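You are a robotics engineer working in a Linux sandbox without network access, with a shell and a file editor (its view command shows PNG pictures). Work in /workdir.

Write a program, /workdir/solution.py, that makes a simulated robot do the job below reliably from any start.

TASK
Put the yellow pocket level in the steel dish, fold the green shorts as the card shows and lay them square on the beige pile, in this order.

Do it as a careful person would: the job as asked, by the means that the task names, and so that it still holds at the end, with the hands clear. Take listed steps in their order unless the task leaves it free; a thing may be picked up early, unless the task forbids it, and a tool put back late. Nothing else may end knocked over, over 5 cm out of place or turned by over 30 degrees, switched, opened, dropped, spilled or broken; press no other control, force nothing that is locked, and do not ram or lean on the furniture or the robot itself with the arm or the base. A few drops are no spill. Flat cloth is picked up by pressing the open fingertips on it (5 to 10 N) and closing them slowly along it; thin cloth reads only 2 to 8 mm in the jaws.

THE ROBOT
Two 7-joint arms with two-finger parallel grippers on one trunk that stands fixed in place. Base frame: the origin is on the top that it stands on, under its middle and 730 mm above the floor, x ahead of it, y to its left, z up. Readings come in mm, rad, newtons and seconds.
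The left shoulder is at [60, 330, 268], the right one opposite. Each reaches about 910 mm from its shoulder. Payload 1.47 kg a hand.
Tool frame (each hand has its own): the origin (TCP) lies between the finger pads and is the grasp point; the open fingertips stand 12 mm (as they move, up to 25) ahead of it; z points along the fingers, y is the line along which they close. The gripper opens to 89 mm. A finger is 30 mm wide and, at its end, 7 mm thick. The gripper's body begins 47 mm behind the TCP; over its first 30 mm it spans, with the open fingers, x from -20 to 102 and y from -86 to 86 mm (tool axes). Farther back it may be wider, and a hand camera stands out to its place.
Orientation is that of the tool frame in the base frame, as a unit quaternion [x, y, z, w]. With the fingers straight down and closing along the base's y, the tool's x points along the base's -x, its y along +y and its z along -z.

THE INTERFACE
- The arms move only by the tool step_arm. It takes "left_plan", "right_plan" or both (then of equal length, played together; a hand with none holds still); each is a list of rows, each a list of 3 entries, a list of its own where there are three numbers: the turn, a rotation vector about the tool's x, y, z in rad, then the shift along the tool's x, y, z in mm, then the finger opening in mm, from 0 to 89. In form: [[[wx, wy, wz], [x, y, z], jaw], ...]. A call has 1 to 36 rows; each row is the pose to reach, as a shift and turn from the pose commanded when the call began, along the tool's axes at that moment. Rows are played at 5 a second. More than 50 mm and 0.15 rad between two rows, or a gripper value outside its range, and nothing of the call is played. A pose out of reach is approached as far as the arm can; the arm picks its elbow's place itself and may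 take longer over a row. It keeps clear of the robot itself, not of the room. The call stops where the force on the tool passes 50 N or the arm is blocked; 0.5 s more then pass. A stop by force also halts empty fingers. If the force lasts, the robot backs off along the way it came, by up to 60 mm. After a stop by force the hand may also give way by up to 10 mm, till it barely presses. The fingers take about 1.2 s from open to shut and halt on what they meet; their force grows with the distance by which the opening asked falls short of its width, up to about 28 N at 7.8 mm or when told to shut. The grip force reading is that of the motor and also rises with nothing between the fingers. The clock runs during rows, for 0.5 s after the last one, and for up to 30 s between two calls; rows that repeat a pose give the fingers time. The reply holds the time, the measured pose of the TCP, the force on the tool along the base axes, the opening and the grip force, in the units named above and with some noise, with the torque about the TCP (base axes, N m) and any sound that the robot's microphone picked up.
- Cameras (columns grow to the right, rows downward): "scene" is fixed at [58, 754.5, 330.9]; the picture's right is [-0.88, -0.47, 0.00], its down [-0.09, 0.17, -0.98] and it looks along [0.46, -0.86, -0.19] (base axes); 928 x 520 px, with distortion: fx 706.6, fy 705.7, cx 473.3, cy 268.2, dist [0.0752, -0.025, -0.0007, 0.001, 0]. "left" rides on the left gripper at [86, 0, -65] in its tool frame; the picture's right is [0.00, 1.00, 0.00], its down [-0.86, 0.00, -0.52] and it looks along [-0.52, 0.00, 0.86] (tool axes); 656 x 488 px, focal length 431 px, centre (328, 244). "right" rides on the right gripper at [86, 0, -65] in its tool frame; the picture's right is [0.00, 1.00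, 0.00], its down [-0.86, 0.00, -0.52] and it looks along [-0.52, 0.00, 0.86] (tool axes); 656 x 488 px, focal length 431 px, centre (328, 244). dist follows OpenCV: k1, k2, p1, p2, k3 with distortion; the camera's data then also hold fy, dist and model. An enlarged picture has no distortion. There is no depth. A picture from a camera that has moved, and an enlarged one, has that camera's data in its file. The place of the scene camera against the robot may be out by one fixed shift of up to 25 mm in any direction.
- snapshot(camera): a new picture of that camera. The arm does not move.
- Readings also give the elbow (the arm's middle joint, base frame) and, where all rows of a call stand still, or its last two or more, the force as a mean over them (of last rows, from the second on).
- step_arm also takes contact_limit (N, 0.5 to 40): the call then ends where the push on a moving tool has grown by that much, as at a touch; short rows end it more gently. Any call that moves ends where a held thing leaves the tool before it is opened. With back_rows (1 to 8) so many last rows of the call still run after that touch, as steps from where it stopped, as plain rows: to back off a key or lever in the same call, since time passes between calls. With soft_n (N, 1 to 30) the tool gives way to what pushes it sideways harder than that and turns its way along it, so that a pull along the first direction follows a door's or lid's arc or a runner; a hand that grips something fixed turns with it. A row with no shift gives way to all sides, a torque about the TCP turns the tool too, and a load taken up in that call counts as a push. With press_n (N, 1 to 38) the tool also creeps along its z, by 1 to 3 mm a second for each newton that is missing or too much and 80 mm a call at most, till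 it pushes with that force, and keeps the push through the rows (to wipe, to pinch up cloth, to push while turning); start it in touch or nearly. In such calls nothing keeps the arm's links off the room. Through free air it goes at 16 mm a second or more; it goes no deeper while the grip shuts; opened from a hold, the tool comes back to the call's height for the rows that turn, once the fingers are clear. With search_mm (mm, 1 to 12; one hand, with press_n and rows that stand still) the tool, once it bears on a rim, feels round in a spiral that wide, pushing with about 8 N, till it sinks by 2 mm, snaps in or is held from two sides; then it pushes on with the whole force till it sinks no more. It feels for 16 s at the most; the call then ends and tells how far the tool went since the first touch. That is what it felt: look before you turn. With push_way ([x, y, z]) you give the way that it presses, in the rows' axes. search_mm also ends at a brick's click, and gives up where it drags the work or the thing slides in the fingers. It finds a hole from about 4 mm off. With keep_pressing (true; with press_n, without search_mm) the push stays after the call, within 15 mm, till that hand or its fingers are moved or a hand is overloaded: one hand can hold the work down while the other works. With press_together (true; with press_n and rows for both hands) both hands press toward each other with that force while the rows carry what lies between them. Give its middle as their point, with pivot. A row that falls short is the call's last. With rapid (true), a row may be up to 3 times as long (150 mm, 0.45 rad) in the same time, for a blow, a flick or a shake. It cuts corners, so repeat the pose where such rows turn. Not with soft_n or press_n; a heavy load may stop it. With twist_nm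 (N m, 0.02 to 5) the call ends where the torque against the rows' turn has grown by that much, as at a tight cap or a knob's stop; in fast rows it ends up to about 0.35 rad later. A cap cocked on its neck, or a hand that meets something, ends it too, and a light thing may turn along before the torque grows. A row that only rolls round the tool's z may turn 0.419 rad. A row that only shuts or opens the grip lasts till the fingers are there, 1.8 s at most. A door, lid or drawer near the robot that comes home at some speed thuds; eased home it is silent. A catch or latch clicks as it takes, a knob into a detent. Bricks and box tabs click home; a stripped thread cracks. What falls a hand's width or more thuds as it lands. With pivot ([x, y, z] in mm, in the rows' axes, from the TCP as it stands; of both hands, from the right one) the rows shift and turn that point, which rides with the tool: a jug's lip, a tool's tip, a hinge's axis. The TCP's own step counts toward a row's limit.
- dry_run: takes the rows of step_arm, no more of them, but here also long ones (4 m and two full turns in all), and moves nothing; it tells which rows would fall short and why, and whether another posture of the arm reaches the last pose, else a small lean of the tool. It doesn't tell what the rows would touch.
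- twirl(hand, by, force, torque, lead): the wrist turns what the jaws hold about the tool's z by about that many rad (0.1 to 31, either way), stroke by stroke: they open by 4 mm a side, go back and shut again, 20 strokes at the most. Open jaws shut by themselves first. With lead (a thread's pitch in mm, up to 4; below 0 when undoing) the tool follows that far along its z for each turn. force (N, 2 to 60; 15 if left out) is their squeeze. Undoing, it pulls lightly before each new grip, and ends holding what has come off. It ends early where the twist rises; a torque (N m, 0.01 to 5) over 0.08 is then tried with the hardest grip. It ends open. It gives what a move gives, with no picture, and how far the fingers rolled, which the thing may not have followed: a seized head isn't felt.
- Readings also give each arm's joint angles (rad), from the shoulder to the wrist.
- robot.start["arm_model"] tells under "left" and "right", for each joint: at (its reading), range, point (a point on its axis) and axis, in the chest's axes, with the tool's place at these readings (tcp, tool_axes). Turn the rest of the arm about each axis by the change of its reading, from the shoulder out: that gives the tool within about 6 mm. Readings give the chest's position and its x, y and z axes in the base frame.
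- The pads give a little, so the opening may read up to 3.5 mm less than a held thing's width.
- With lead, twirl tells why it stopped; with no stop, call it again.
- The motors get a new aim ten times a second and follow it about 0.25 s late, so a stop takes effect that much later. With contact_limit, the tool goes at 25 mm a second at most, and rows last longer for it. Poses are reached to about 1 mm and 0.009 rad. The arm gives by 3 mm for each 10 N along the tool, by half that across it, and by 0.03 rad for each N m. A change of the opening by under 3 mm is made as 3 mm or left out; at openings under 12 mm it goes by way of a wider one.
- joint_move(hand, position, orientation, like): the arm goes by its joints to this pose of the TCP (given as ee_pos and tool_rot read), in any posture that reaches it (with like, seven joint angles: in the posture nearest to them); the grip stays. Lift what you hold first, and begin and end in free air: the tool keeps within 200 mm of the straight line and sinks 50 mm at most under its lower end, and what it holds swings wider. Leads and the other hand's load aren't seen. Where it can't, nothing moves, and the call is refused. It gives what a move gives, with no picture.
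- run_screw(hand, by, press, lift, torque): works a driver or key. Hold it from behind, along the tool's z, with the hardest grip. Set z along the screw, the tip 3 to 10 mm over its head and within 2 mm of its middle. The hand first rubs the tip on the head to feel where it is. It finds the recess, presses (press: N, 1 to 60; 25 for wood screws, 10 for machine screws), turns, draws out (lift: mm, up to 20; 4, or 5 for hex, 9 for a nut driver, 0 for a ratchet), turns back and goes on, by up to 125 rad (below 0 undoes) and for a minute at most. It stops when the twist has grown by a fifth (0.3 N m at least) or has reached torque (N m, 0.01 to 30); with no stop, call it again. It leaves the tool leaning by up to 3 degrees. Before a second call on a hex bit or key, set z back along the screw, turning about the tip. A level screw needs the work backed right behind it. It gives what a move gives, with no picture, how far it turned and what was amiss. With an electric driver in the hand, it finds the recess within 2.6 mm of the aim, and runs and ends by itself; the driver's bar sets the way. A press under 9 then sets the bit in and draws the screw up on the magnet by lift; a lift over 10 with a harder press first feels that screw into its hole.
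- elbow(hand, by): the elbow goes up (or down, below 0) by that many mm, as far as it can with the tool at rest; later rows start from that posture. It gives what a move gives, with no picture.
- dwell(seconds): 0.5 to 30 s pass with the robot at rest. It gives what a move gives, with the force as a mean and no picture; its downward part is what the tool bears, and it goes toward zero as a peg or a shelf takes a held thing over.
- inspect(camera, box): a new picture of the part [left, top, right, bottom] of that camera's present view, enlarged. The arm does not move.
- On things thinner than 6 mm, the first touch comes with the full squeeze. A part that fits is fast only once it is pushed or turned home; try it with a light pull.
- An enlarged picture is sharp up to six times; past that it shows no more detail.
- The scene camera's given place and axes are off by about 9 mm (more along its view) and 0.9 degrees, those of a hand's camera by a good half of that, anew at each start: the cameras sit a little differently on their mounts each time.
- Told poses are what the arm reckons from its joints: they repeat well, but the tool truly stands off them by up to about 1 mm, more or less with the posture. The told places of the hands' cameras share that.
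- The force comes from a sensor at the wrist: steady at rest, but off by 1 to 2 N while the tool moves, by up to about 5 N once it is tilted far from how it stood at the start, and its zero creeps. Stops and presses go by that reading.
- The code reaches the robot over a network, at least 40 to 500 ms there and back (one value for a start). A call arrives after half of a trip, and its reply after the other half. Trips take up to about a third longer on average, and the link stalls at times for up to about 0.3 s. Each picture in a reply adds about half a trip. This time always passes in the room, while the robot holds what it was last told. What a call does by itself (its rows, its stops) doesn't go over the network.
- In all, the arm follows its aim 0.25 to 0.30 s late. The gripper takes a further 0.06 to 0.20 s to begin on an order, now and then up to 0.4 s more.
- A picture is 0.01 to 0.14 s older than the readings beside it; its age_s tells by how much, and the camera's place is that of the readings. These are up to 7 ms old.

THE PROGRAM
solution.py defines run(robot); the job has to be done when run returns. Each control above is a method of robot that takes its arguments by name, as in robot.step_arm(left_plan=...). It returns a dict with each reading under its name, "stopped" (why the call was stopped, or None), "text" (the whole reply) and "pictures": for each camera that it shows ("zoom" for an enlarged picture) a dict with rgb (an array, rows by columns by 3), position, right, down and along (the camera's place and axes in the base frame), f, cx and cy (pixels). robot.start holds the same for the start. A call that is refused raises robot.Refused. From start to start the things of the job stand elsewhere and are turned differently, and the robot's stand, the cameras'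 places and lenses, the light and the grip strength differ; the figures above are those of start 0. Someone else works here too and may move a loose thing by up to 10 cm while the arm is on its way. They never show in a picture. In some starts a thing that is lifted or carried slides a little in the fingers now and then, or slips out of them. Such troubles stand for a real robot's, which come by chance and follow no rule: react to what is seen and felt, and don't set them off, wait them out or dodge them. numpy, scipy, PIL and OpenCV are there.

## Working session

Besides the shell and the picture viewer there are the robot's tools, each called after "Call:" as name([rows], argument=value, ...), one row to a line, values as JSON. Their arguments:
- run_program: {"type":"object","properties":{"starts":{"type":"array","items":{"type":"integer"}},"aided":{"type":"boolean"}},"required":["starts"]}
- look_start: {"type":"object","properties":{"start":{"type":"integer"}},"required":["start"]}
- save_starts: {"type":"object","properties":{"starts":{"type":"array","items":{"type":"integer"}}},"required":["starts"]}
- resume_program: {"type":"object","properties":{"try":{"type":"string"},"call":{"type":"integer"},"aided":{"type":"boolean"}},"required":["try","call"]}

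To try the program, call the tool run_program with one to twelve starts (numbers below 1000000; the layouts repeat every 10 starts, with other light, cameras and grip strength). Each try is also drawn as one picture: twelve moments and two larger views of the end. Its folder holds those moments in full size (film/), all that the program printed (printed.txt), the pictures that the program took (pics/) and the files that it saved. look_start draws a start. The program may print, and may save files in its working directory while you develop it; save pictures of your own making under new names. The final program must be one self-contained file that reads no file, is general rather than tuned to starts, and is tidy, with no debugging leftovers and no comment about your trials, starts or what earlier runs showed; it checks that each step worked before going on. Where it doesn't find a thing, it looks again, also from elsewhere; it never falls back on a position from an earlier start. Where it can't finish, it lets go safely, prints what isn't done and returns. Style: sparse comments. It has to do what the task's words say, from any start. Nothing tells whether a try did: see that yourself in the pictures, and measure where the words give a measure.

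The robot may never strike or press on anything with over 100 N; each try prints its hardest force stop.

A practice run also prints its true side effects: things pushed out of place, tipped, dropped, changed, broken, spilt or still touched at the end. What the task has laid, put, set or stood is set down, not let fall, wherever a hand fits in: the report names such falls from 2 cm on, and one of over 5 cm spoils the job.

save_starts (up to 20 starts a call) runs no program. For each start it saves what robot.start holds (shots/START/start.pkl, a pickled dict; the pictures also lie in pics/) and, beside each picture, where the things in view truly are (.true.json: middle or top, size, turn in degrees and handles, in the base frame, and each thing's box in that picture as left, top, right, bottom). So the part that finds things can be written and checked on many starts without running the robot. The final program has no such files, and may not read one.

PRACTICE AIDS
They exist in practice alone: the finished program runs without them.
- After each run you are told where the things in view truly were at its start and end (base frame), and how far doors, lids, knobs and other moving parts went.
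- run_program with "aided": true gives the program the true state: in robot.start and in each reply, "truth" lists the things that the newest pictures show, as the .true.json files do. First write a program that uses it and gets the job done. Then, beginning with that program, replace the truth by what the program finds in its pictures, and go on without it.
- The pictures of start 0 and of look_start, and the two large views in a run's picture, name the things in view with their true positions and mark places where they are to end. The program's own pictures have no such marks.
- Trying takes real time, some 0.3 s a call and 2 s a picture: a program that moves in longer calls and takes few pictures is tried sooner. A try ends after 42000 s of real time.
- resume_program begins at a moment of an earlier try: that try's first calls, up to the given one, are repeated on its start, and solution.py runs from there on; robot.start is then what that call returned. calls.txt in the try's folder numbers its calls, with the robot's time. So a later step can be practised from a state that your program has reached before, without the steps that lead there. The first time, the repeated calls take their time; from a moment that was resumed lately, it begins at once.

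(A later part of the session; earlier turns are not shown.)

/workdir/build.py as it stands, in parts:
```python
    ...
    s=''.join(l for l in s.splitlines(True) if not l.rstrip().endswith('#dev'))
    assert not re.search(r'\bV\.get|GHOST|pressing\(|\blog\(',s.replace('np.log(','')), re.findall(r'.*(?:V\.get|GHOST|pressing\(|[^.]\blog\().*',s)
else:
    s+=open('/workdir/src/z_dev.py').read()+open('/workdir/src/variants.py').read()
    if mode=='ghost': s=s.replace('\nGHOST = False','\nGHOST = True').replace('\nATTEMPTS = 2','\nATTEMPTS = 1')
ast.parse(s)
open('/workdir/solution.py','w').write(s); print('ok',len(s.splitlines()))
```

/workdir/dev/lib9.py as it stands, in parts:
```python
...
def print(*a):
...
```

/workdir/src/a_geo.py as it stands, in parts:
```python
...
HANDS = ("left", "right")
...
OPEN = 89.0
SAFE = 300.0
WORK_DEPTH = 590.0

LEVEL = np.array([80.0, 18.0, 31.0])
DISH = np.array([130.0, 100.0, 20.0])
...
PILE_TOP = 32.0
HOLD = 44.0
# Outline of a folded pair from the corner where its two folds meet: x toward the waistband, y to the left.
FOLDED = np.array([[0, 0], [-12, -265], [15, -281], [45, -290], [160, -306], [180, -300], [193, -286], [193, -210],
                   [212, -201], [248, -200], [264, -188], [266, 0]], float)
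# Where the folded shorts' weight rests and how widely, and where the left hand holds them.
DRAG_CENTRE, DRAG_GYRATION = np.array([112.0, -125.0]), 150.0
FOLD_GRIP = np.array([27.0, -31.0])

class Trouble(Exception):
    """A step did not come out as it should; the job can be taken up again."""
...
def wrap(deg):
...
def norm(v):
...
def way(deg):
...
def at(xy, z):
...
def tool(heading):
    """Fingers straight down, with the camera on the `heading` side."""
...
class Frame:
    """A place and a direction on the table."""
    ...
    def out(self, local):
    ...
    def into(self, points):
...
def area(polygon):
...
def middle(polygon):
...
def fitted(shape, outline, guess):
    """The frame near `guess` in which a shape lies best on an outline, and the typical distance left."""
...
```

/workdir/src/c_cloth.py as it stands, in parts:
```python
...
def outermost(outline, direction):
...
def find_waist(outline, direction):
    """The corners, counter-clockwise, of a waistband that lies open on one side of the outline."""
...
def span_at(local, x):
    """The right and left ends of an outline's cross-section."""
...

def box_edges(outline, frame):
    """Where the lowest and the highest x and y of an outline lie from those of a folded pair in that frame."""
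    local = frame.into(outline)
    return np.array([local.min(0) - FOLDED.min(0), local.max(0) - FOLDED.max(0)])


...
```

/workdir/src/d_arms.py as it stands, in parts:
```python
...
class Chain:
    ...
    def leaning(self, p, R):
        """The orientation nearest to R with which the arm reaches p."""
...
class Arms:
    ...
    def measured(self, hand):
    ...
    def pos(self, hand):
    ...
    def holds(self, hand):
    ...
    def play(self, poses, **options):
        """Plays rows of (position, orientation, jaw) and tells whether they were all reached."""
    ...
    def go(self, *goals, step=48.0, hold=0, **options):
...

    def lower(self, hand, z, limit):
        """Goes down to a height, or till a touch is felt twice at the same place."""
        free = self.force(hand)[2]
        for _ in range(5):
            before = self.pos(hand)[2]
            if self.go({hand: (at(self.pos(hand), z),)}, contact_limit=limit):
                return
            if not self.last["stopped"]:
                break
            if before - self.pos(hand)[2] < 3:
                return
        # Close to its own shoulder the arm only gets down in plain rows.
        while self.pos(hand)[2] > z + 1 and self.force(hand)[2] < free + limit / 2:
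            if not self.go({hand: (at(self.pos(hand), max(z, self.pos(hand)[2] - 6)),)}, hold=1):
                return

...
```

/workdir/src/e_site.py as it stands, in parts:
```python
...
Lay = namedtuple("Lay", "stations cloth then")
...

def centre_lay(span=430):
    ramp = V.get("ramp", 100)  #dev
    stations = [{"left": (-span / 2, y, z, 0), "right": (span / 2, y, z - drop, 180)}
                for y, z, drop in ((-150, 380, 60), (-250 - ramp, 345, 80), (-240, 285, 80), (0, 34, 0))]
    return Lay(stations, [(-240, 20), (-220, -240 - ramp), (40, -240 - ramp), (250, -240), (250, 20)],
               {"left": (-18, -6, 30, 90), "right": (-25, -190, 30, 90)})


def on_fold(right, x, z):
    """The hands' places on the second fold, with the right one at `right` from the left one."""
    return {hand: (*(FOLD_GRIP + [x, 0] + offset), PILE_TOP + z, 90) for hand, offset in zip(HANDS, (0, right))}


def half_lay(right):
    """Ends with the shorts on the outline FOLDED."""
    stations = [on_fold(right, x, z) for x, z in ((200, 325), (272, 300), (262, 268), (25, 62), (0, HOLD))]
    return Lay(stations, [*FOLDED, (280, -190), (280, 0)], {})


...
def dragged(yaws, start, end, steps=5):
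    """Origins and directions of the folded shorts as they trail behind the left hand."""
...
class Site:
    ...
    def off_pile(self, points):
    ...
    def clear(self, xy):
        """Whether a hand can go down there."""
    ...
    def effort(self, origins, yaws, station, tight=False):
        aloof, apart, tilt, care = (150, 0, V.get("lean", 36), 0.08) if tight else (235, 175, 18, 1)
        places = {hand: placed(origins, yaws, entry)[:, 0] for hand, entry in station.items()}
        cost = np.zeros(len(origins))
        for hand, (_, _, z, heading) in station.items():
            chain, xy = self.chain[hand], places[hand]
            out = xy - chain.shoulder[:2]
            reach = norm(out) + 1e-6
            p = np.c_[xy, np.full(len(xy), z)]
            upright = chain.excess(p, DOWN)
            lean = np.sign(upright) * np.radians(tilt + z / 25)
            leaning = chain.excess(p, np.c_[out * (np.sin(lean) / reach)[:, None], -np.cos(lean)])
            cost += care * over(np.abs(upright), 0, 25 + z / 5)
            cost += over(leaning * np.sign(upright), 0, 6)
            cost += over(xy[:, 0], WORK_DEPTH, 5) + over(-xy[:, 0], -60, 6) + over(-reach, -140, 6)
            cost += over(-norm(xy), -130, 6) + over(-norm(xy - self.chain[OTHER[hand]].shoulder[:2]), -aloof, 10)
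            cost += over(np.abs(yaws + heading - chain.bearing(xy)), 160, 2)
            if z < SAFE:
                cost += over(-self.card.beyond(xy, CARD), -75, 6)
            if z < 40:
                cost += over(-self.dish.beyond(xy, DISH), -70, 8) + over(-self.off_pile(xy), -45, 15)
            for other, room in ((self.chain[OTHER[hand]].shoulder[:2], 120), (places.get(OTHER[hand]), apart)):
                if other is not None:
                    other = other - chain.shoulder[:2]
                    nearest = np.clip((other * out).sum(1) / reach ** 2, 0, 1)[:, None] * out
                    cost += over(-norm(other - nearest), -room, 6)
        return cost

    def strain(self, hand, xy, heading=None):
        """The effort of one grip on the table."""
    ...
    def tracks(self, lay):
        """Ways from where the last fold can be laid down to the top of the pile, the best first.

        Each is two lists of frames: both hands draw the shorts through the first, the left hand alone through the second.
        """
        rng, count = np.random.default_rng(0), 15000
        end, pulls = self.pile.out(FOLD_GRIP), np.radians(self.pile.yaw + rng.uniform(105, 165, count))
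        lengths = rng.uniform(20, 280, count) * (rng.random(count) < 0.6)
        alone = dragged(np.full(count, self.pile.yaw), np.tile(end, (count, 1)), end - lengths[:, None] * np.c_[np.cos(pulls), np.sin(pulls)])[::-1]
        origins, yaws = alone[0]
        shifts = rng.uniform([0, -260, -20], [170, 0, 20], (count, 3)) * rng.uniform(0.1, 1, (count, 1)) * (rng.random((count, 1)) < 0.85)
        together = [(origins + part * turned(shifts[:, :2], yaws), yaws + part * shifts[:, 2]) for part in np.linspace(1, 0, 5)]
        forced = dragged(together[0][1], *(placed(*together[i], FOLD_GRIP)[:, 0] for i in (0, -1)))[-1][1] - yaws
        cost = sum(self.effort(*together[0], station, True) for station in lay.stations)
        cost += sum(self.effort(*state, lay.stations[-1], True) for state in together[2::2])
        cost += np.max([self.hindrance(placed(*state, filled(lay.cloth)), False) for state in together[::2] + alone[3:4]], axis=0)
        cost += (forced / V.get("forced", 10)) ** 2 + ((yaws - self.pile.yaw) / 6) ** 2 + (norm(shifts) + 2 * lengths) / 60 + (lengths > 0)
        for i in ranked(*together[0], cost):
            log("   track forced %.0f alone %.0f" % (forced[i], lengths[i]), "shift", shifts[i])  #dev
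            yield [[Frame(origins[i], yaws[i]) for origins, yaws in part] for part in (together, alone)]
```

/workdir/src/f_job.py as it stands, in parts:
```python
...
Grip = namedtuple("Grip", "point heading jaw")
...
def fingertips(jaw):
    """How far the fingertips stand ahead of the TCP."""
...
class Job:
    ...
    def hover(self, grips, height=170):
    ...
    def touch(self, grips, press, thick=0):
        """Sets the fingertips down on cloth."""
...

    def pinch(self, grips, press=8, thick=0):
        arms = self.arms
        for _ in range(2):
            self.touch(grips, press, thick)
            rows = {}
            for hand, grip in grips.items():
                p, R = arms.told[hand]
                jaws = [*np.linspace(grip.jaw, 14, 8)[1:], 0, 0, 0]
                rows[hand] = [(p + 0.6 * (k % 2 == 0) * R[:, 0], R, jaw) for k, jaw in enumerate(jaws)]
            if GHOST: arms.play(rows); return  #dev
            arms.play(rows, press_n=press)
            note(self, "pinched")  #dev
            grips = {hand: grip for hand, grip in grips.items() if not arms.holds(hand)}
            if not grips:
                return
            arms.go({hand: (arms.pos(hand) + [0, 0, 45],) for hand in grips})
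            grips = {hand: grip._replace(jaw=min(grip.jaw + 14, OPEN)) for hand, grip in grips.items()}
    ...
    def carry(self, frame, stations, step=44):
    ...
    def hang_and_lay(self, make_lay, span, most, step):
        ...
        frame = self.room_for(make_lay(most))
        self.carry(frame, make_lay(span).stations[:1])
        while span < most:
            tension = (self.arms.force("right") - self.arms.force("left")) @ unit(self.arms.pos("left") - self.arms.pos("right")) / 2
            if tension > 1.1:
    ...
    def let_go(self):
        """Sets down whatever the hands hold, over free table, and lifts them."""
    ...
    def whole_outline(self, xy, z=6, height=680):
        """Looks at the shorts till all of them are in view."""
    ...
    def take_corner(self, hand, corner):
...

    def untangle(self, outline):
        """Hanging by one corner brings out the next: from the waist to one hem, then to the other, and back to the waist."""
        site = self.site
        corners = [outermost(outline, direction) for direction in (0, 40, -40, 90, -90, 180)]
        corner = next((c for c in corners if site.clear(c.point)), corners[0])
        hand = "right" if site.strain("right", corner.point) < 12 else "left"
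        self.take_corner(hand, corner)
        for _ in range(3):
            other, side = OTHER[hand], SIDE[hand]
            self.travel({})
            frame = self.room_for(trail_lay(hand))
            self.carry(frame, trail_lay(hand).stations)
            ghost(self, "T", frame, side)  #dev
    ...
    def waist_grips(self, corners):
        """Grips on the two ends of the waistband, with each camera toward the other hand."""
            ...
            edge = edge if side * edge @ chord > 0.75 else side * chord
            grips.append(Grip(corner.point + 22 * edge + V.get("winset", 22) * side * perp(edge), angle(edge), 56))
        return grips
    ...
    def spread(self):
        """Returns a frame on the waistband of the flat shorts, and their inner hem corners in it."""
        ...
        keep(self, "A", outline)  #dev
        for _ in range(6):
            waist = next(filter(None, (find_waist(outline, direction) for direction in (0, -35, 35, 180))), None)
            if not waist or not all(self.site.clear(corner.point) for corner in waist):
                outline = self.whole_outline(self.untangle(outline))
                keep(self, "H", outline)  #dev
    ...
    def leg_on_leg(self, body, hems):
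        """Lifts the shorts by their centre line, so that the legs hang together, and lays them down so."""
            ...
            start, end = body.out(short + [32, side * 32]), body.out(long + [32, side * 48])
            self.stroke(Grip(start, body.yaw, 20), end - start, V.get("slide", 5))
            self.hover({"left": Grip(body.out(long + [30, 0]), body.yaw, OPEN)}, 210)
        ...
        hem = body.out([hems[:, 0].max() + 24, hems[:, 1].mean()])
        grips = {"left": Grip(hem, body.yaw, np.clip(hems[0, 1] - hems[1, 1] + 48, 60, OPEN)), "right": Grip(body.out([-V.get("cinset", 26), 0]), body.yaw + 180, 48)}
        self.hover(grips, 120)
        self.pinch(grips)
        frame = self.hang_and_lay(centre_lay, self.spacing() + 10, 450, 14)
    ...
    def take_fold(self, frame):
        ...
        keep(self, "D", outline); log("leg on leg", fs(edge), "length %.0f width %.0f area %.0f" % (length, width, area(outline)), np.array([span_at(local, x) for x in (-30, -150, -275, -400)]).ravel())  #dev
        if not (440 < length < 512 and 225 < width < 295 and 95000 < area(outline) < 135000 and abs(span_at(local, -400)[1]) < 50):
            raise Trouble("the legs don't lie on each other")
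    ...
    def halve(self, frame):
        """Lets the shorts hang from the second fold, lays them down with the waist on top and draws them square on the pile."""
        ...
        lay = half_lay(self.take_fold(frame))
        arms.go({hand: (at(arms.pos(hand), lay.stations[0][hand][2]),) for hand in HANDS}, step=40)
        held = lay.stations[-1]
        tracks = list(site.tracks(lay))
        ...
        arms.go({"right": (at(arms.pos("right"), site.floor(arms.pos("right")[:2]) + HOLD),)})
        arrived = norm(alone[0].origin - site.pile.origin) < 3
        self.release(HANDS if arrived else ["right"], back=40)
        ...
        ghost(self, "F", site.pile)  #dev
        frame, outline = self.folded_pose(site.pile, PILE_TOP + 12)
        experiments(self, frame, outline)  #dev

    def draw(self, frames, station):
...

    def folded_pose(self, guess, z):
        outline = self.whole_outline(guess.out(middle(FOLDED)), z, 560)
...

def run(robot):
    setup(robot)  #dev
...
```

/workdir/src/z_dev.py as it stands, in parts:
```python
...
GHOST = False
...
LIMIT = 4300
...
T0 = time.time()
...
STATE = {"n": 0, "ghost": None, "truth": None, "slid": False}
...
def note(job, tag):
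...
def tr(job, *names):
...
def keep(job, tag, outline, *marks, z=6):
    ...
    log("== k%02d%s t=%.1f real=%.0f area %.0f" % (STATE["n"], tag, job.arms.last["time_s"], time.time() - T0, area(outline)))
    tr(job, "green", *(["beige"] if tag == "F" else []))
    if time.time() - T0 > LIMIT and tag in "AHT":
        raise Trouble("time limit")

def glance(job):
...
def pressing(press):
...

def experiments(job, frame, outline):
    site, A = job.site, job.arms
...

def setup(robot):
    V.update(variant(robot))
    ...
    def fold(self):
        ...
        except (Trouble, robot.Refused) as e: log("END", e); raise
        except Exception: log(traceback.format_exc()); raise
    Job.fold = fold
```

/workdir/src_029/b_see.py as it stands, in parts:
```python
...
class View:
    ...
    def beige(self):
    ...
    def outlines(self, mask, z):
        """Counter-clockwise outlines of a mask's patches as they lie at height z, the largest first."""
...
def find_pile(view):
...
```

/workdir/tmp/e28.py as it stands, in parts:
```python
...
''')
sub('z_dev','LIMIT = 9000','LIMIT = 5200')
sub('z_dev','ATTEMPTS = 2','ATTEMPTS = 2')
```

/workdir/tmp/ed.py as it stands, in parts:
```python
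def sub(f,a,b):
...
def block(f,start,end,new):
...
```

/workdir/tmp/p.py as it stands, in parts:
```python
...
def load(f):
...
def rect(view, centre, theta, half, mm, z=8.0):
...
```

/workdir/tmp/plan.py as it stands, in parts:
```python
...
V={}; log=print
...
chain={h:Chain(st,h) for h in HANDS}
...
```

View /workdir/tmp/a.png

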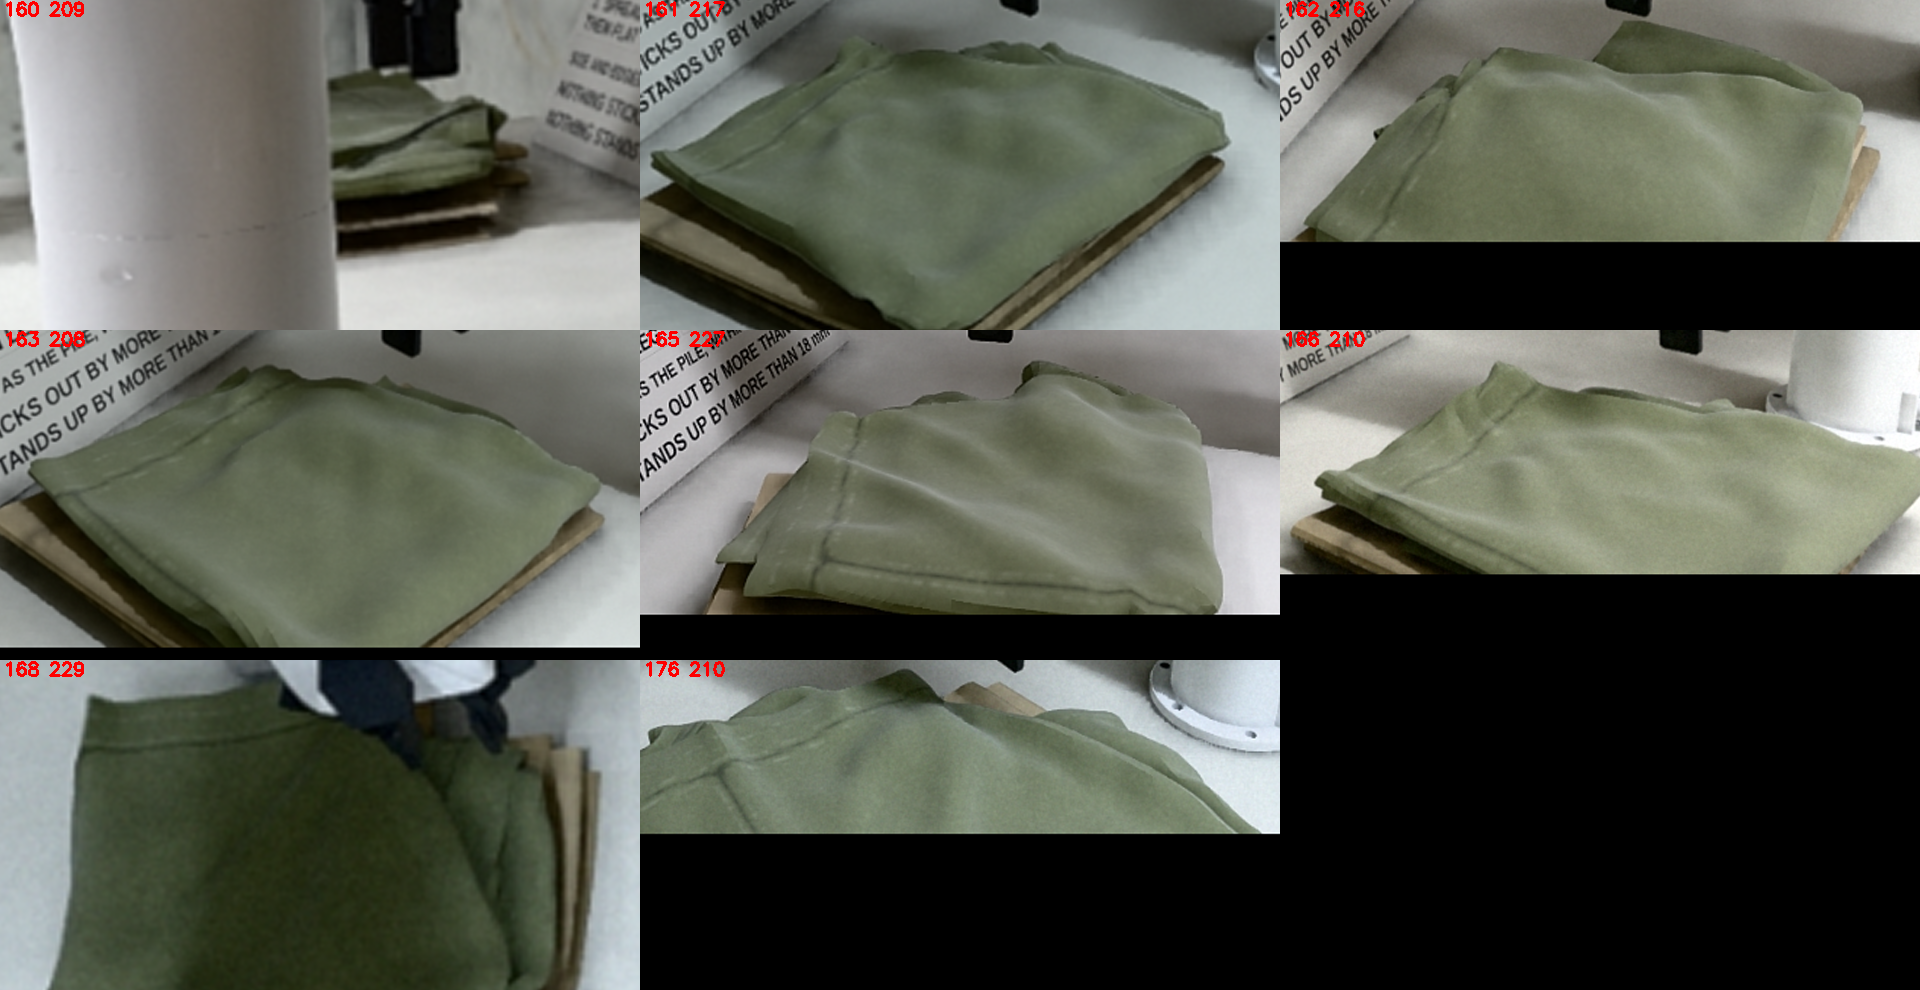

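```bash
cd /workdir; cat > tmp/t3.py <<'E'
exec(open('/workdir/tmp/p.py').read())
import re
log=lambda *a:0
ims=[]
for s in (161,162,163,165,166,168,169):
    T=[t for t in json.load(open(glob.glob(f'/workdir/shots/{s}/pics/*scene*.true.json')[0]))['things'] if 'beige' in t['name']]
    top=max(T,key=lambda t:t['centre'][2]); F=Frame(top['centre'],top['yaw']+90)
    fs_=sorted(glob.glob(f'/workdir/runs/036_start{s}/pics/*left.png'))
    best=None
    for f in fs_:
        v=load(f)
        if abs(v.pos[2]-592)<6 and np.linalg.norm(v.pos[:2]-F.origin)<40: best=v
    if best is None: continue
    v=best; o=v.outlines(v.beige(),32)[0]; L=F.into(o)
    p=find_pile(v)
    print(s,top['size'],[ (F.into(t['centre'][:2]).round(),t['yaw']-top['yaw']) for t in T if t is not top],'seen',L.min(0),L.max(0),'size',np.ptp(L,axis=0),'true centre in my frame',p.into(F.origin),'dyaw %.1f'%(p.yaw-F.yaw))
    im=rect(v,F.origin,F.yaw,190,0.8,32); c=lambda q:tuple(int(round((190-k)/0.8)) for k in q[::-1])
    cv2.rectangle(im,c((139,158.5)),c((-139,-158.5)),(0,0,255),1); ims.append(im)
cv2.imwrite('/workdir/tmp/a.png',np.hstack(ims[:4]))
E
python3 tmp/t3.py
```

```text
Traceback (most recent call last):
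  File "/workdir/tmp/t3.py", line 7, in <module>
    top=max(T,key=lambda t:t['centre'][2]); F=Frame(top['centre'],top['yaw']+90)
ValueError: max() iterable argument is empty
```

View /workdir/tmp/a.png

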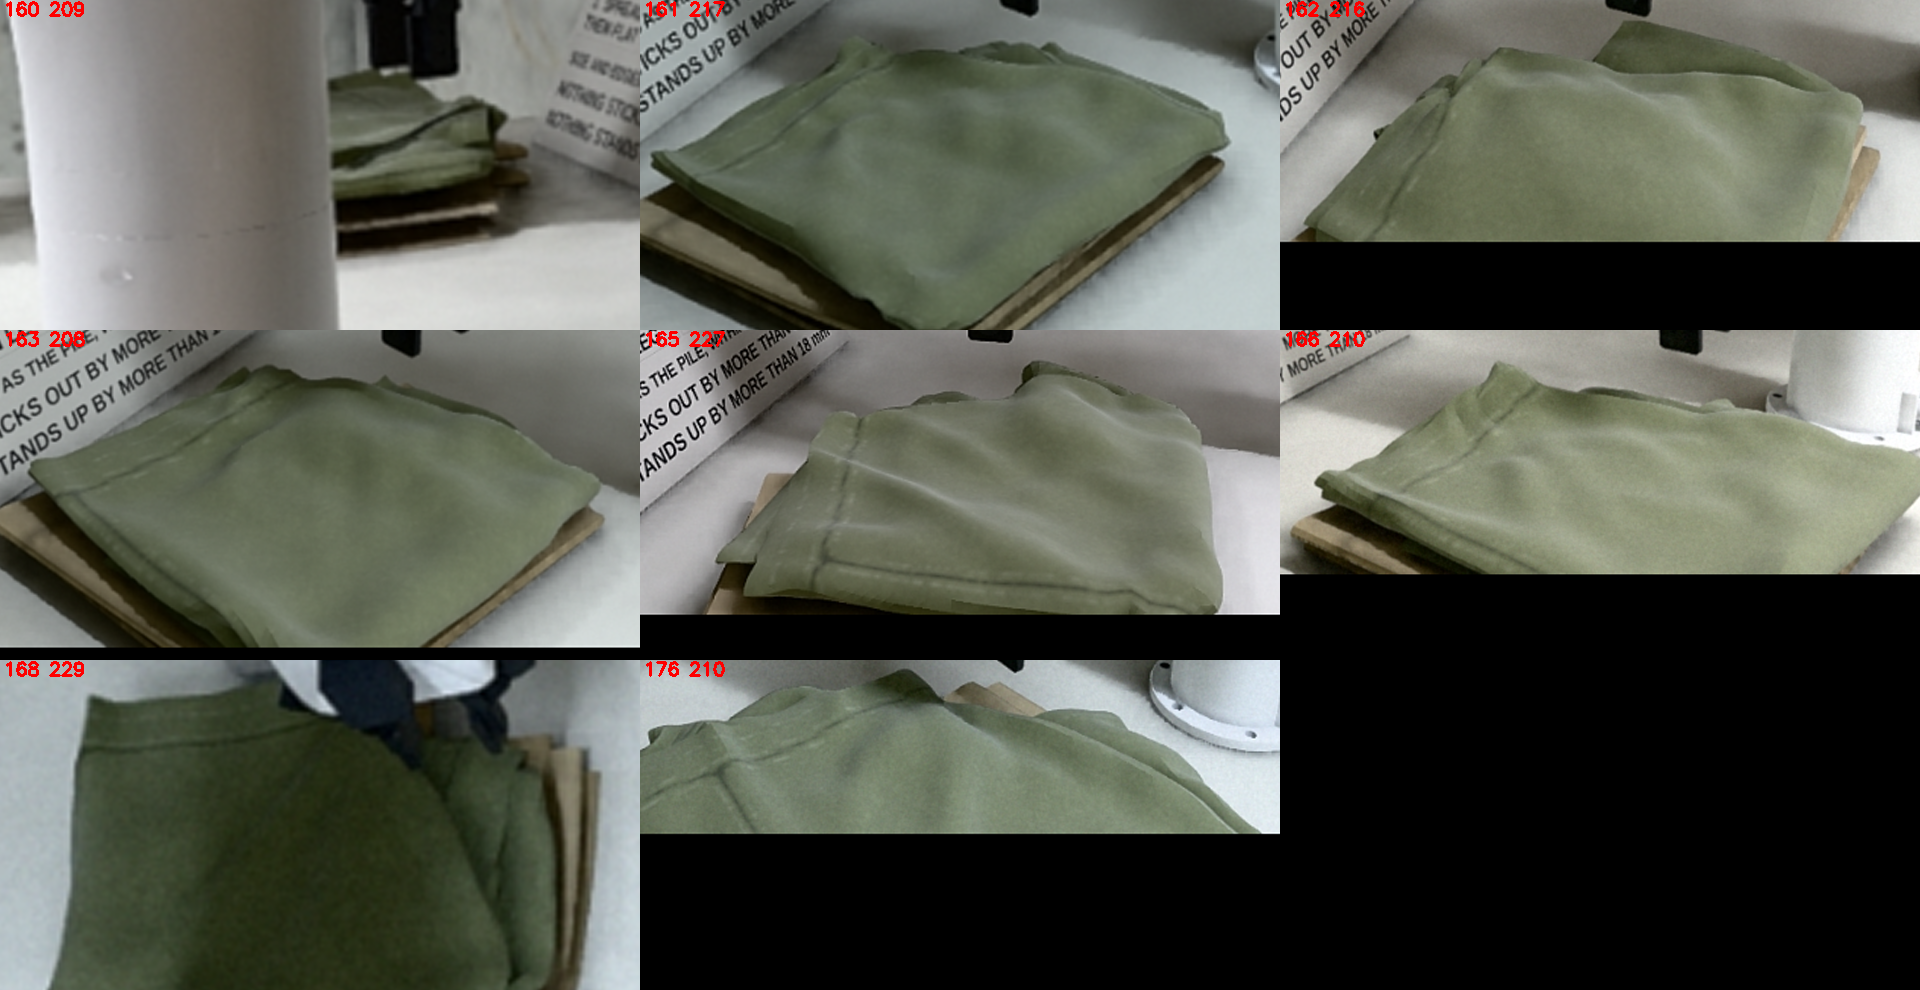

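```bash
cd /workdir; sed -i "s#    T=\[t for t in json.load.*#    T=[t for g in glob.glob(f'/workdir/shots/*{s%10}/pics/*.true.json') for t in json.load(open(g))['things'] if 'beige' in t['name']]; T=list({t['centre'][2]:t for t in T}.values())\n    if not T: continue#" tmp/t3.py; python3 tmp/t3.py
```

```text
162 [317.0, 278.0, 16.0] [(array([-13.,  -1.]), -3.0)] seen [-146.3 -160.3] [135.6 144.6] size [281.9 304.9] true centre in my frame [ 133.5 -144.7] dyaw -0.1
163 [317.0, 278.0, 16.0] [(array([-17.,  -5.]), -2.0)] seen [-137.  -153.6] [144.2 150.1] size [281.3 303.7] true centre in my frame [ 125.9 -149.7] dyaw 1.3
165 [317.0, 278.0, 16.0] [(array([-18.,  -2.]), -2.0)] seen [-139.3 -150.7] [144.5 155.4] size [283.8 306.1] true centre in my frame [ 125.9 -155. ] dyaw 0.2
168 [317.0, 278.0, 16.0] [(array([-19., -14.]), -3.0)] seen [-146.7 -150.9] [130.7 153.3] size [277.4 304.2] true centre in my frame [ 136.1 -153.5] dyaw 0.3
```

View /workdir/tmp/a.png

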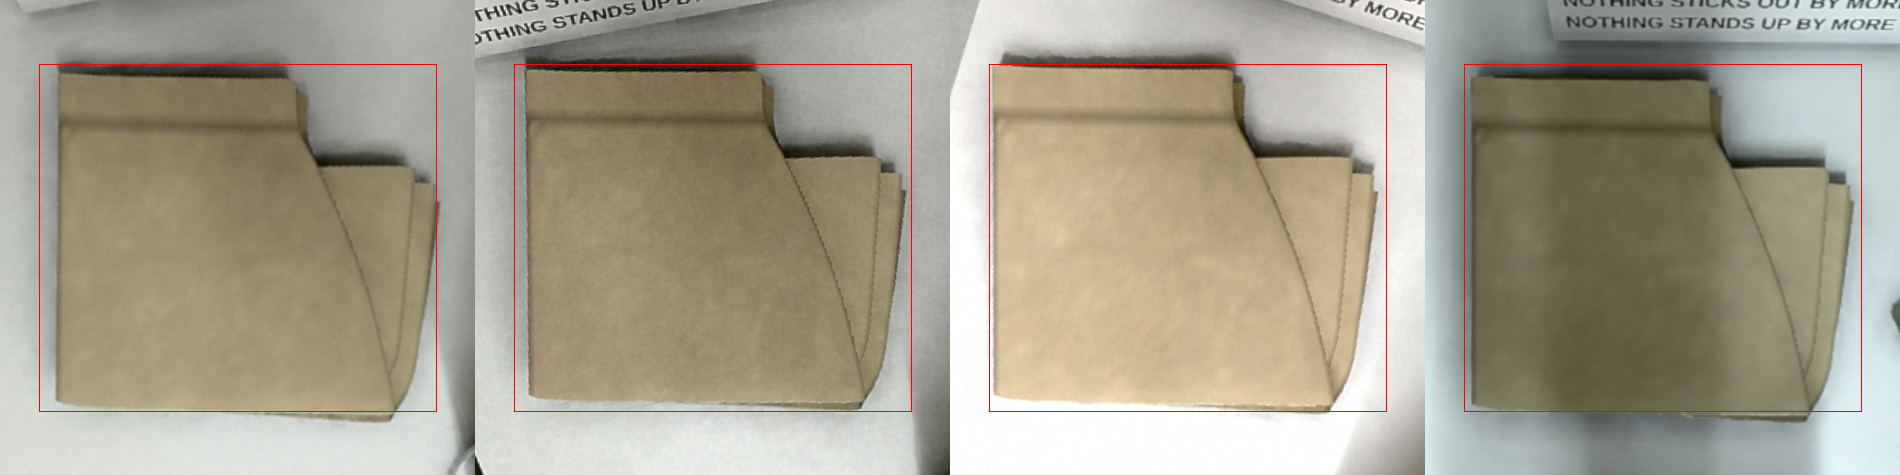

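```bash
cd /workdir; cp -r src src_036; cat > tmp/e37.py <<'E'
exec(open('/workdir/tmp/ed.py').read())
G,C,A,S,J,Z=['/workdir/src/%s.py'%n for n in ('a_geo','c_cloth','d_arms','e_site','f_job','z_dev')]
E
cat tmp/ed.py; cat tmp/plan3.py; cat dev/mkvar.py
```

```text
def sub(f,a,b):
    f='/workdir/src/'+f.removesuffix('.py')+'.py'; s=open(f).read(); assert s.count(a)==1,(f,s.count(a),a); open(f,'w').write(s.replace(a,b))
def block(f,start,end,new):
    f='/workdir/src/'+f.removesuffix('.py')+'.py'; s=open(f).read(); assert s.count(start)==1,(f,start); i=s.index(start); j=s.index(end,i+1) if end else len(s); open(f,'w').write(s[:i]+new+s[j:])
exec(open('/workdir/tmp/plan.py').read().split('rows=[]')[0])
ims=[]
for var in eval(sys.argv[2]):
  V.clear(); V.update(var); print(V)
  for k in [int(a) for a in sys.argv[1]]:
    site=Site(chain,*[Frame(*f) for f in sites[k]]); t0=time.time(); print('L',k,end='')
    right=np.array([-7,-205.]); lay=half_lay(right)
    out=[]; log=lambda *a: out.extend(a)
    a,b=next(site.tracks(lay)); f=a[0]; tr=a+b
    im=base(site,k); draw(im,f,lay)
    for g,col in ((FOLD_GRIP,(255,0,255)),):
        cv2.polylines(im,[px(np.array([t.out(g) for t in tr]))],False,col,1)
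    cv2.polylines(im,[px(np.array([t.out(FOLD_GRIP+right) for t in a]))],False,(0,0,0),1)
    cv2.polylines(im,[px(b[0].out(FOLDED))],True,(200,200,0),1)
    lean=[np.degrees(norm(split(chain['right'].leaning(at(g.out(s['right'][:2]),s['right'][2]),tool(90)))[1])) for g,s in [(f,s) for s in lay.stations[1:3]]+[(b[0],lay.stations[-1])]]
    print(*out[3:],'offset',site.pile.into(f.origin).round(),'yaws',np.round([f.yaw,b[0].yaw,site.pile.yaw]),'lean',np.round(lean),'right end',b[0].out(FOLD_GRIP+right).round(),'%.1fs'%(time.time()-t0))
    ims.append(im)
while len(ims)%5: ims.append(ims[0]*0)
cv2.imwrite('/workdir/tmp/a.png',np.vstack([np.hstack(ims[i:i+5]) for i in range(0,len(ims),5)]))
import pickle, numpy as np
def make(table):
    d={}
    for s,v in table.items():
        st=pickle.load(open(f'/workdir/shots/{s}/start.pkl','rb'))
        d[tuple(np.round(list(st['right_ee_pos'])+list(st['left_ee_pos']),1).tolist())]=v
    K=np.array(list(d)); D=np.linalg.norm(K[:,None]-K,axis=-1)+np.eye(len(K))*1e3
    print('closest',D.min(), len(d))
    open('/workdir/src/variants.py','w').write("\nVARIANT = %r\ndef variant(robot):\n    p = np.r_[robot.start['right_ee_pos'], robot.start['left_ee_pos']]\n    k = min(VARIANT, key=lambda k: np.linalg.norm(p - k))\n    return VARIANT[k] if np.linalg.norm(p - k) < 3 else {}\n"%d)
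```

```bash
cd /workdir; cat > tmp/e37.py <<'E'
exec(open('/workdir/tmp/ed.py').read())
sub('a_geo','HOLD = 44.0\n','HOLD = 48.0\n')
sub('a_geo','WORK_DEPTH = 590.0\n','WORK_DEPTH = 590.0\nPATIENCE = 1400.0  # seconds after which the shorts are not taken up anew\n')
sub('a_geo','FOLD_GRIP = np.array([27.0, -31.0])','FOLD_GRIP = np.array([40.0, -32.0])')
sub('a_geo',"[266, 0]], float)\n","[266, 0]], float)\nFOLDED_BOX = np.array([[-7.0, -304.0], [266.0, 4.0]])\n")
block('c_cloth','def box_edges',None,'''def untidiness(outline, pile):
    """By about how many mm an outline misses that of a pair folded neatly on the pile; below 0 if it doesn't."""
    local = pile.into(outline)
    proud = np.array([FOLDED_BOX[0] - local.min(0), local.max(0) - FOLDED_BOX[1]])
    frame, miss = fitted(FOLDED, outline, pile)
    log("   proud", proud.ravel(), "size", proud.sum(0), "turn %.1f miss %.1f" % (wrap(frame.yaw - pile.yaw), miss))  #dev
    return max(proud.max() - 16, -proud.min() - 22, np.abs(proud.sum(0)).max() - 19, 3 * (abs(wrap(frame.yaw - pile.yaw)) - 7), 3 * (miss - 9))
''')
sub('d_arms','''    def lower(self, hand, z, limit):''','''    def take_stock(self, hands):
        """After a press the hands are not quite where they were told to be; this is for when they are in free air again."""
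        for hand in hands:
            self.told[hand] = self.measured(hand)[0], self.told[hand][1]

    def lower(self, hand, z, limit):''')
block('e_site','def centre_lay','def on_fold','''def centre_lay(span=430):
    """Skims the table at first, which draws the lower leg out."""
    low = V.get("low", 285)
    stations = [{"left": (-span / 2, y, z, 0), "right": (span / 2, y, z - drop, 180)}
                for y, z, drop in ((-150, 380, 60), (-350, 335, 72), (-345, low, 72), (-250, low - 65, 58), (0, 36, 0))]
    return Lay(stations, [(-240, 20), (-220, -350), (40, -350), (250, -280), (250, 20)],
               {"left": (-4, -6, 30, 90), "right": (-18, -190, 30, 90)})


''')
sub('e_site','((200, 325), (272, 300), (262, 268), (25, 62), (0, HOLD))','((190, 315), (256, 288), (250, 243), (25, 66), (0, HOLD))')
sub('e_site','(150, 0, V.get("lean", 36), 0.08)','(168, 0, 36, 0.08)')
block('e_site','        alone = dragged(np.full','        together = ','''        shifts = rng.uniform([0, -260, -20], [170, 0, 20], (count, 3)) * rng.uniform(0.1, 1, (count, 1)) * (rng.random((count, 1)) < 0.85)
        lag = V.get("lag", 4) * np.minimum((lengths - shifts[:, 1]) / 40, 1)
        alone = dragged(self.pile.yaw + lag, np.tile(end, (count, 1)), end - lengths[:, None] * np.c_[np.cos(pulls), np.sin(pulls)])[::-1]
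        origins, yaws = alone[0]
''')
sub('e_site','(forced / V.get("forced", 10)) ** 2 + ((yaws - self.pile.yaw) / 6) ** 2','(forced / 10) ** 2 + ((yaws - lag - self.pile.yaw) / 6) ** 2')

sub('f_job','''    def pinch(self, grips, press=8, thick=0):
        arms = self.arms
        for _ in range(2):
            self.touch(grips, press, thick)
            rows = {}
            for hand, grip in grips.items():
                p, R = arms.told[hand]
                jaws = [*np.linspace(grip.jaw, 14, 8)[1:], 0, 0, 0]
                rows[hand] = [(p + 0.6 * (k % 2 == 0) * R[:, 0], R, jaw) for k, jaw in enumerate(jaws)]
''','''    def shutting(self, hand):
        """Rows that close the fingers slowly."""
        (p, R), jaws = self.arms.told[hand], [*np.linspace(self.arms.jaw[hand], 14, 8)[1:], 0, 0, 0]
        return [(p + 0.6 * (k % 2 == 0) * R[:, 0], R, jaw) for k, jaw in enumerate(jaws)]

    def pinch(self, grips, press=8, thick=0):
        arms = self.arms
        for _ in range(2):
            self.touch(grips, press, thick)
            rows = {hand: self.shutting(hand) for hand in grips}
''')
sub('f_job','''        self.carry(frame, make_lay(span).stations[:1])
        while span''','''        self.carry(frame, make_lay(span).stations[:1])
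        self.arms.take_stock(HANDS)
        while span''')
sub('f_job','''        site = self.site
        corners = [outermost(outline, direction) for direction in (0, 40, -40, 90, -90, 180)]
        corner = next((c for c in corners if site.clear(c.point)), corners[0])
        hand = "right" if site.strain("right", corner.point) < 12 else "left"
        self.take_corner(hand, corner)
''','''        site = self.site
        if site.off_pile(middle(outline)) < 0:
            hand = "left"
            self.take_off_pile()
        else:
            corners = [outermost(outline, direction) for direction in (0, 40, -40, 90, -90, 180)]
            corner = next((c for c in corners if site.clear(c.point)), corners[0])
            hand = "right" if site.strain("right", corner.point) < 12 else "left"
            self.take_corner(hand, corner)
''')
sub('f_job','''    def untangle(self, outline):''','''    def on_pile(self, spot, height, heading, jaw):
        """The goal that puts the left hand's fingertips that high over a spot on the pile."""
        pile = self.site.pile
        R = self.arms.chain["left"].leaning(at(pile.out(spot), PILE_TOP + height + fingertips(jaw)), tool(pile.yaw + heading))
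        return {"left": (at(pile.out(spot), PILE_TOP + height) - fingertips(jaw) * R[:, 2], R, jaw)}

    def outline_on_pile(self):
        return self.whole_outline(self.site.pile.out(middle(FOLDED)), PILE_TOP + 12, 560)

    def take_off_pile(self):
        """Lifts the shorts by their top layer alone, so that the folds fall open."""
        arms, pile = self.arms, self.site.pile
        spot = pile.into(outermost(self.outline_on_pile(), pile.yaw - V.get("dir", 20)).point) + [-14, 24]
        self.hover({"left": Grip(pile.out(spot), pile.yaw + 90, 40)}, 140)
        for height in range(V.get("nip", 20), -1, -5):
            arms.go(self.on_pile(spot, 50, 90, 40), self.on_pile(spot, height + 2, 90, 40), hold=1)
            arms.play({"left": self.shutting("left")})
            note(self, "nipped %d" % height)  #dev
            if arms.holds("left"):
                arms.go({"left": (at(pile.out(spot), 250),)}, {"left": (at(pile.out(spot - [60, 40]), 560),)}, step=40)
                glance(self)  #dev
                return
        raise Trouble("the shorts won't come off the pile")

    def untangle(self, outline):''')
sub('f_job','''        for _ in range(6):
            waist = next(filter(None, (find_waist(outline, direction) for direction in (0, -35, 35, 180))), None)
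            if not waist or not all(self.site.clear(corner.point) for corner in waist):
''','''        while self.arms.last["time_s"] < PATIENCE:
            waist = next(filter(None, (find_waist(outline, direction) for direction in (0, -35, 35, 180))), None)
            if not waist or self.site.off_pile(middle(outline)) < 0 or not all(self.site.clear(grip.point) for grip in self.waist_grips(waist)):
''')
sub('f_job','V.get("winset", 22) * side','22 * side')
sub('f_job','V.get("slide", 5)','5')
sub('f_job','np.clip(hems[0, 1] - hems[1, 1] + 48, 60, OPEN)), "right": Grip(body.out([-V.get("cinset", 26), 0]), body.yaw + 180, 48)}',
    'np.clip(hems[0, 1] - hems[1, 1] + 56, 70, OPEN)),\n                 "right": Grip(body.out([-26, 0]), body.yaw + 180, 48)}')
block('f_job','        if not (440 < length','        self.hover(grips, 120)\n        self.pinch(grips, 9','''        if not (445 < length < 505 and 250 < width < 295 and 100000 < area(outline) < 126000
                and span_at(local, -150)[0] > -266 and -50 < span_at(local, -400)[1] < 15):
            raise Trouble("the legs don't lie on each other")
        left = np.array([-252.0, -26.0])
        right = left - [V.get("skew", 13), max(width - V.get("rin", 50) - 26, 174)]
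        grips = {hand: Grip(edge.out(point), edge.yaw + 90, 76) for hand, point in zip(HANDS, (left, right))}
''')
sub('f_job','''for hand in HANDS}, step=40)
        held''','''for hand in HANDS}, step=40, hold=1)
        arms.take_stock(HANDS)
        held''')
sub('f_job','norm(alone[0].origin - site.pile.origin) < 3','norm(alone[0].origin - alone[-1].origin) < 3')
sub('f_job','''        frame, outline = self.folded_pose(site.pile, PILE_TOP + 12)
        experiments(self, frame, outline)  #dev
''','')
block('f_job','    def folded_pose','def run(robot)','''    def check_fold(self, slack):
        pile, outline = self.site.pile, self.outline_on_pile()
        keep(self, "F", outline, pile.out(FOLDED), z=PILE_TOP + 12)  #dev
        bare = [patch for patch in self.view.outlines(self.view.beige(), PILE_TOP)
                if area(patch) > 3000 and cKDTree(outline).query(patch)[0].min() < 12]
        log("   bare", [(round(area(p)), round(self.site.off_pile(p).max())) for p in bare])  #dev
        if untidiness(outline, pile) > slack or any(self.site.off_pile(patch).max() > 28 for patch in bare):
            raise Trouble("the shorts don't lie neatly on the pile")
        return pile.into(outline)

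    def pat_down(self, local):
        """Presses the corners of the folded shorts flat."""
        waist, hem = (local[np.argmax(local @ way(direction))] for direction in (-20, -72))
        spots = (waist + [-16, 16], 6), (hem + [-20, 18], 4), ([16, -232], 11), ([30, -38], 11), ([238, -32], 8), (waist + [-30, 40], 6)
        self.hover({"left": Grip(self.site.pile.out(spots[0][0]), self.site.pile.yaw, 36)}, 140)
        for spot, height in spots:
            self.arms.go(*(self.on_pile(spot, z, 0, 36) for z in (62, 25, height)), hold=2)
            note(self, "pat")  #dev
            self.arms.go(self.on_pile(spot, 62, 0, 36))
            glance(self)  #dev

    def fold(self):
        for slack in (0, 1, 3, 6, 8):
            try:
                self.halve(self.leg_on_leg(*self.spread()))
                self.pat_down(self.check_fold(slack + 8))
                self.check_fold(slack)
                again(self)  #dev
                return
            except (Trouble, self.arms.robot.Refused) as why:
                print("Starting the shorts over:", why)
                log("TROUBLE", why); troubled(self)  #dev
                self.let_go()
        raise Trouble("the shorts are not folded neatly on the pile")


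''')
sub('z_dev','ATTEMPTS = 2\nLIMIT = 4300\n','LIMIT = 9000\nFORCE = True\n')
sub('z_dev','''    tr(job, "green", *(["beige"] if tag == "F" else []))
    if time.time() - T0 > LIMIT and tag in "AHT":
        raise Trouble("time limit")
''','''    tr(job, "green", "beige")
    if time.time() - T0 > LIMIT and tag in "AHBC" or FORCE and STATE.get("F") and tag == "H":
        raise Enough()
    if tag == "F": STATE["F"] = True

class Enough(BaseException):
    pass

def again(job):
    log("PASSED")
    if FORCE: raise Trouble("once more")

def troubled(job):
    if GHOST and STATE.get("tried"): raise Enough()
    STATE["tried"] = True
''')
block('z_dev','def experiments','def setup','')
sub('z_dev','''        except Exception: log''','''        except Enough: log("END enough"); raise Trouble("enough")
        except Exception: log''')
s=open('/workdir/build.py').read()
s=s.replace("    assert not re.search","    s=re.sub(r'V\\.get\\(\"\\w+\", ([^()]*)\\)',r'\\1',s).replace('**pressing(press)','press_n=press')\n    assert not re.search").replace(".replace('\\nATTEMPTS = 2','\\nATTEMPTS = 1')","")
open('/workdir/build.py','w').write(s)
E
python3 tmp/e37.py && python3 build.py final && python3 build.py ghost && sed -i 's/right=np.array(\[-7,-205.\])/right=np.array([-13,-190.])/' tmp/plan3.py && python3 tmp/plan3.py 0123456789 "[dict()]"; cat tmp/plan.py | head -60
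```

```text
ok 1370
ok 1535
{}
L 0cost 31.1    track forced -21 alone 0 shift [  1.4 -38.  -16.2] offset [  2. -41.] yaws [-17.  -0.  -4.] lean [0. 0. 0.] right end [249. 191.] 1.8s
L 1cost 130.6    track forced -27 alone 79 shift [  16.6 -230.   -15. ] offset [  81. -301.] yaws [-13.   2.  -5.] lean [ 0.  0. 24.] right end [189. 468.] 1.7s
L 2cost 20.8    track forced -13 alone 0 shift [   0.2 -189.3    5.7] offset [  11. -192.] yaws [ -4. -10. -14.] lean [13.  8. 21.] right end [217. 452.] 1.6s
L 3cost 26.2    track forced -29 alone 0 shift [   1. -236.  -15.] offset [  15. -238.] yaws [-18.  -3.  -7.] lean [ 0.  0. 24.] right end [259. 452.] 1.6s
L 4cost 69.1    track forced -17 alone 52 shift [  4.6 -73.  -10.1] offset [ 53. -88.] yaws [12. 22. 24.] lean [59. 54. 32.] right end [188. 492.] 1.7s
L 5cost 15.5    track forced -21 alone 0 shift [  1.4 -38.  -16.2] offset [  2. -41.] yaws [ 4. 21. 17.] lean [54. 49. 27.] right end [285. 457.] 1.7s
L 6cost 29.0    track forced -20 alone 226 shift [  40.5 -225.6   -9.4] offset [ 204. -393.] yaws [-14.  -4.  -8.] lean [0. 0. 0.] right end [215. 353.] 1.8s
L 7cost 2.6    track forced -2 alone 0 shift [  0.1 -13.9  -0.7] offset [ -0. -15.] yaws [-3. -3. -4.] lean [46. 42. 19.] right end [206. 446.] 1.6s
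L 8cost 90.4    track forced -21 alone 0 shift [  1.4 -38.  -16.2] offset [  2. -41.] yaws [-12.   4.   0.] lean [0. 0. 0.] right end [280. 251.] 1.8s
L 9cost 3.4    track forced -8 alone 0 shift [ 8.  -6.2 -7.2] offset [ 8. -7.] yaws [ 3. 10. 10.] lean [48. 43. 14.] right end [215. 423.] 1.5s
exec(open('/workdir/tmp/p.py').read())
import pickle
V={}; log=print
exec(open('/workdir/src/d_arms.py').read()); exec(open('/workdir/src/e_site.py').read())
st=pickle.load(open('/workdir/shots/6/start.pkl','rb'))
chain={h:Chain(st,h) for h in HANDS}
import os
if os.path.exists('/workdir/tmp/sites.pkl'): sites=pickle.load(open('/workdir/tmp/sites.pkl','rb'))
else:
    sites=[]
    for k in range(10):
        vs=survey(k)[:3]
        pile=find_pile(vs[2]) or find_pile(vs[1]); card=find_card(vs[1:]); dish=find_dish(vs[0],(300,-330),330)
        sites.append([(f.origin,f.yaw) for f in (card,dish,pile)])
    pickle.dump(sites,open('/workdir/tmp/sites.pkl','wb'))
S=4.1
def px(p): p=np.asarray(p,float); return np.stack([(800-p[...,1])/S,(740-p[...,0])/S],-1).round().astype(np.int32)
def boxp(f,size): return f.out(np.array([[1,1],[1,-1],[-1,-1],[-1,1]])*np.array(size[:2])/2)
def base(site,k):
    im=np.full((int(800/S),int(1500/S),3),255,np.uint8)
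    cv2.fillPoly(im,[px(boxp(site.card,CARD))],(90,90,90)); cv2.fillPoly(im,[px(boxp(site.dish,DISH))],(150,150,150)); cv2.fillPoly(im,[px(site.pile.out(FOLDED))],(120,190,220))
    for c in ((0,0),(60,330),(60,-330)): cv2.circle(im,px(c).tolist(),int(62/S),(90,90,90),-1)
    cv2.rectangle(im,(0,0),im.shape[1::-1],(0,0,0),1); cv2.putText(im,'L%d'%k,(3,15),0,0.5,(0,0,255),1)
    return im
def draw(im,f,lay):
    cv2.polylines(im,[px(f.out(cv2.convexHull(np.float32(lay.cloth))[:,0]))],True,(0,150,0),1)
    for h,col in (('left',(255,0,0)),('right',(0,0,255))):
        P=[f.out(s[h][:2]) for s in lay.stations if h in s]
        if P: cv2.polylines(im,[px(np.array(P))],False,col,1); cv2.circle(im,px(P[-1]).tolist(),3,col,-1)
        if h in lay.then: cv2.circle(im,px(f.out(lay.then[h][:2])).tolist(),6,col,1)
    return im

src=open('/workdir/src/e_site.py').read().split('\n')
over0=over
def why(site,lay,f):
    global over
    rec={}
    def over(v,l,s):
        r=over0(v,l,s); key=(sys._getframe(1).f_lineno,l,s); rec[key]=rec.get(key,0)+float(np.max(r)); return r
    site.cost(lay,f.origin[None],np.array([f.yaw])); over=over0
    print('      ',['%.0f %s (%s,%s)'%(v,src[k[0]-1].strip()[12:30],k[1],k[2]) for k,v in rec.items() if v>2.5])
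rows=[]
for k in [int(a) for a in sys.argv[1]]:
    site=Site(chain,*[Frame(*f) for f in sites[k]]); row=[]; t0=time.time(); print('L',k)
    im=base(site,k)
    for lay in (trail_lay('left'),diagonal_lay('left')):
        f=site.place(lay)[1]; why(site,lay,f); draw(im,f,lay)
    row.append(im)
    f=site.place(hem_lay())[1]; why(site,hem_lay(),f); row.append(draw(base(site,k),f,hem_lay()))
    opts={h:[site.place(l(h)) for l in (waist_lay,centre_lay)] for h in HANDS}
    far=min(opts,key=lambda h:opts[h][0][0]+opts[h][1][0]); print('   far',far)
    for (c,f),l in zip(opts[far],(waist_lay,centre_lay)):
        why(site,l(far),f); row.append(draw(base(site,k),f,l(far)))
    f=site.landing(); why(site,half_lay(),f); im=draw(base(site,k),f,half_lay()); g,tr=site.drag(f)
    cv2.polylines(im,[px(np.array([t.out(g) for t in tr]))],False,(255,0,255),1)
    for t in tr[4::4]: cv2.polylines(im,[px(t.out(FOLDED))],True,(200,200,0),1)
    row.append(im)
    rows.append(np.hstack(row)); print('   time %.1f'%(time.time()-t0))
cv2.imwrite('/workdir/tmp/a.png',np.vstack(rows))
```

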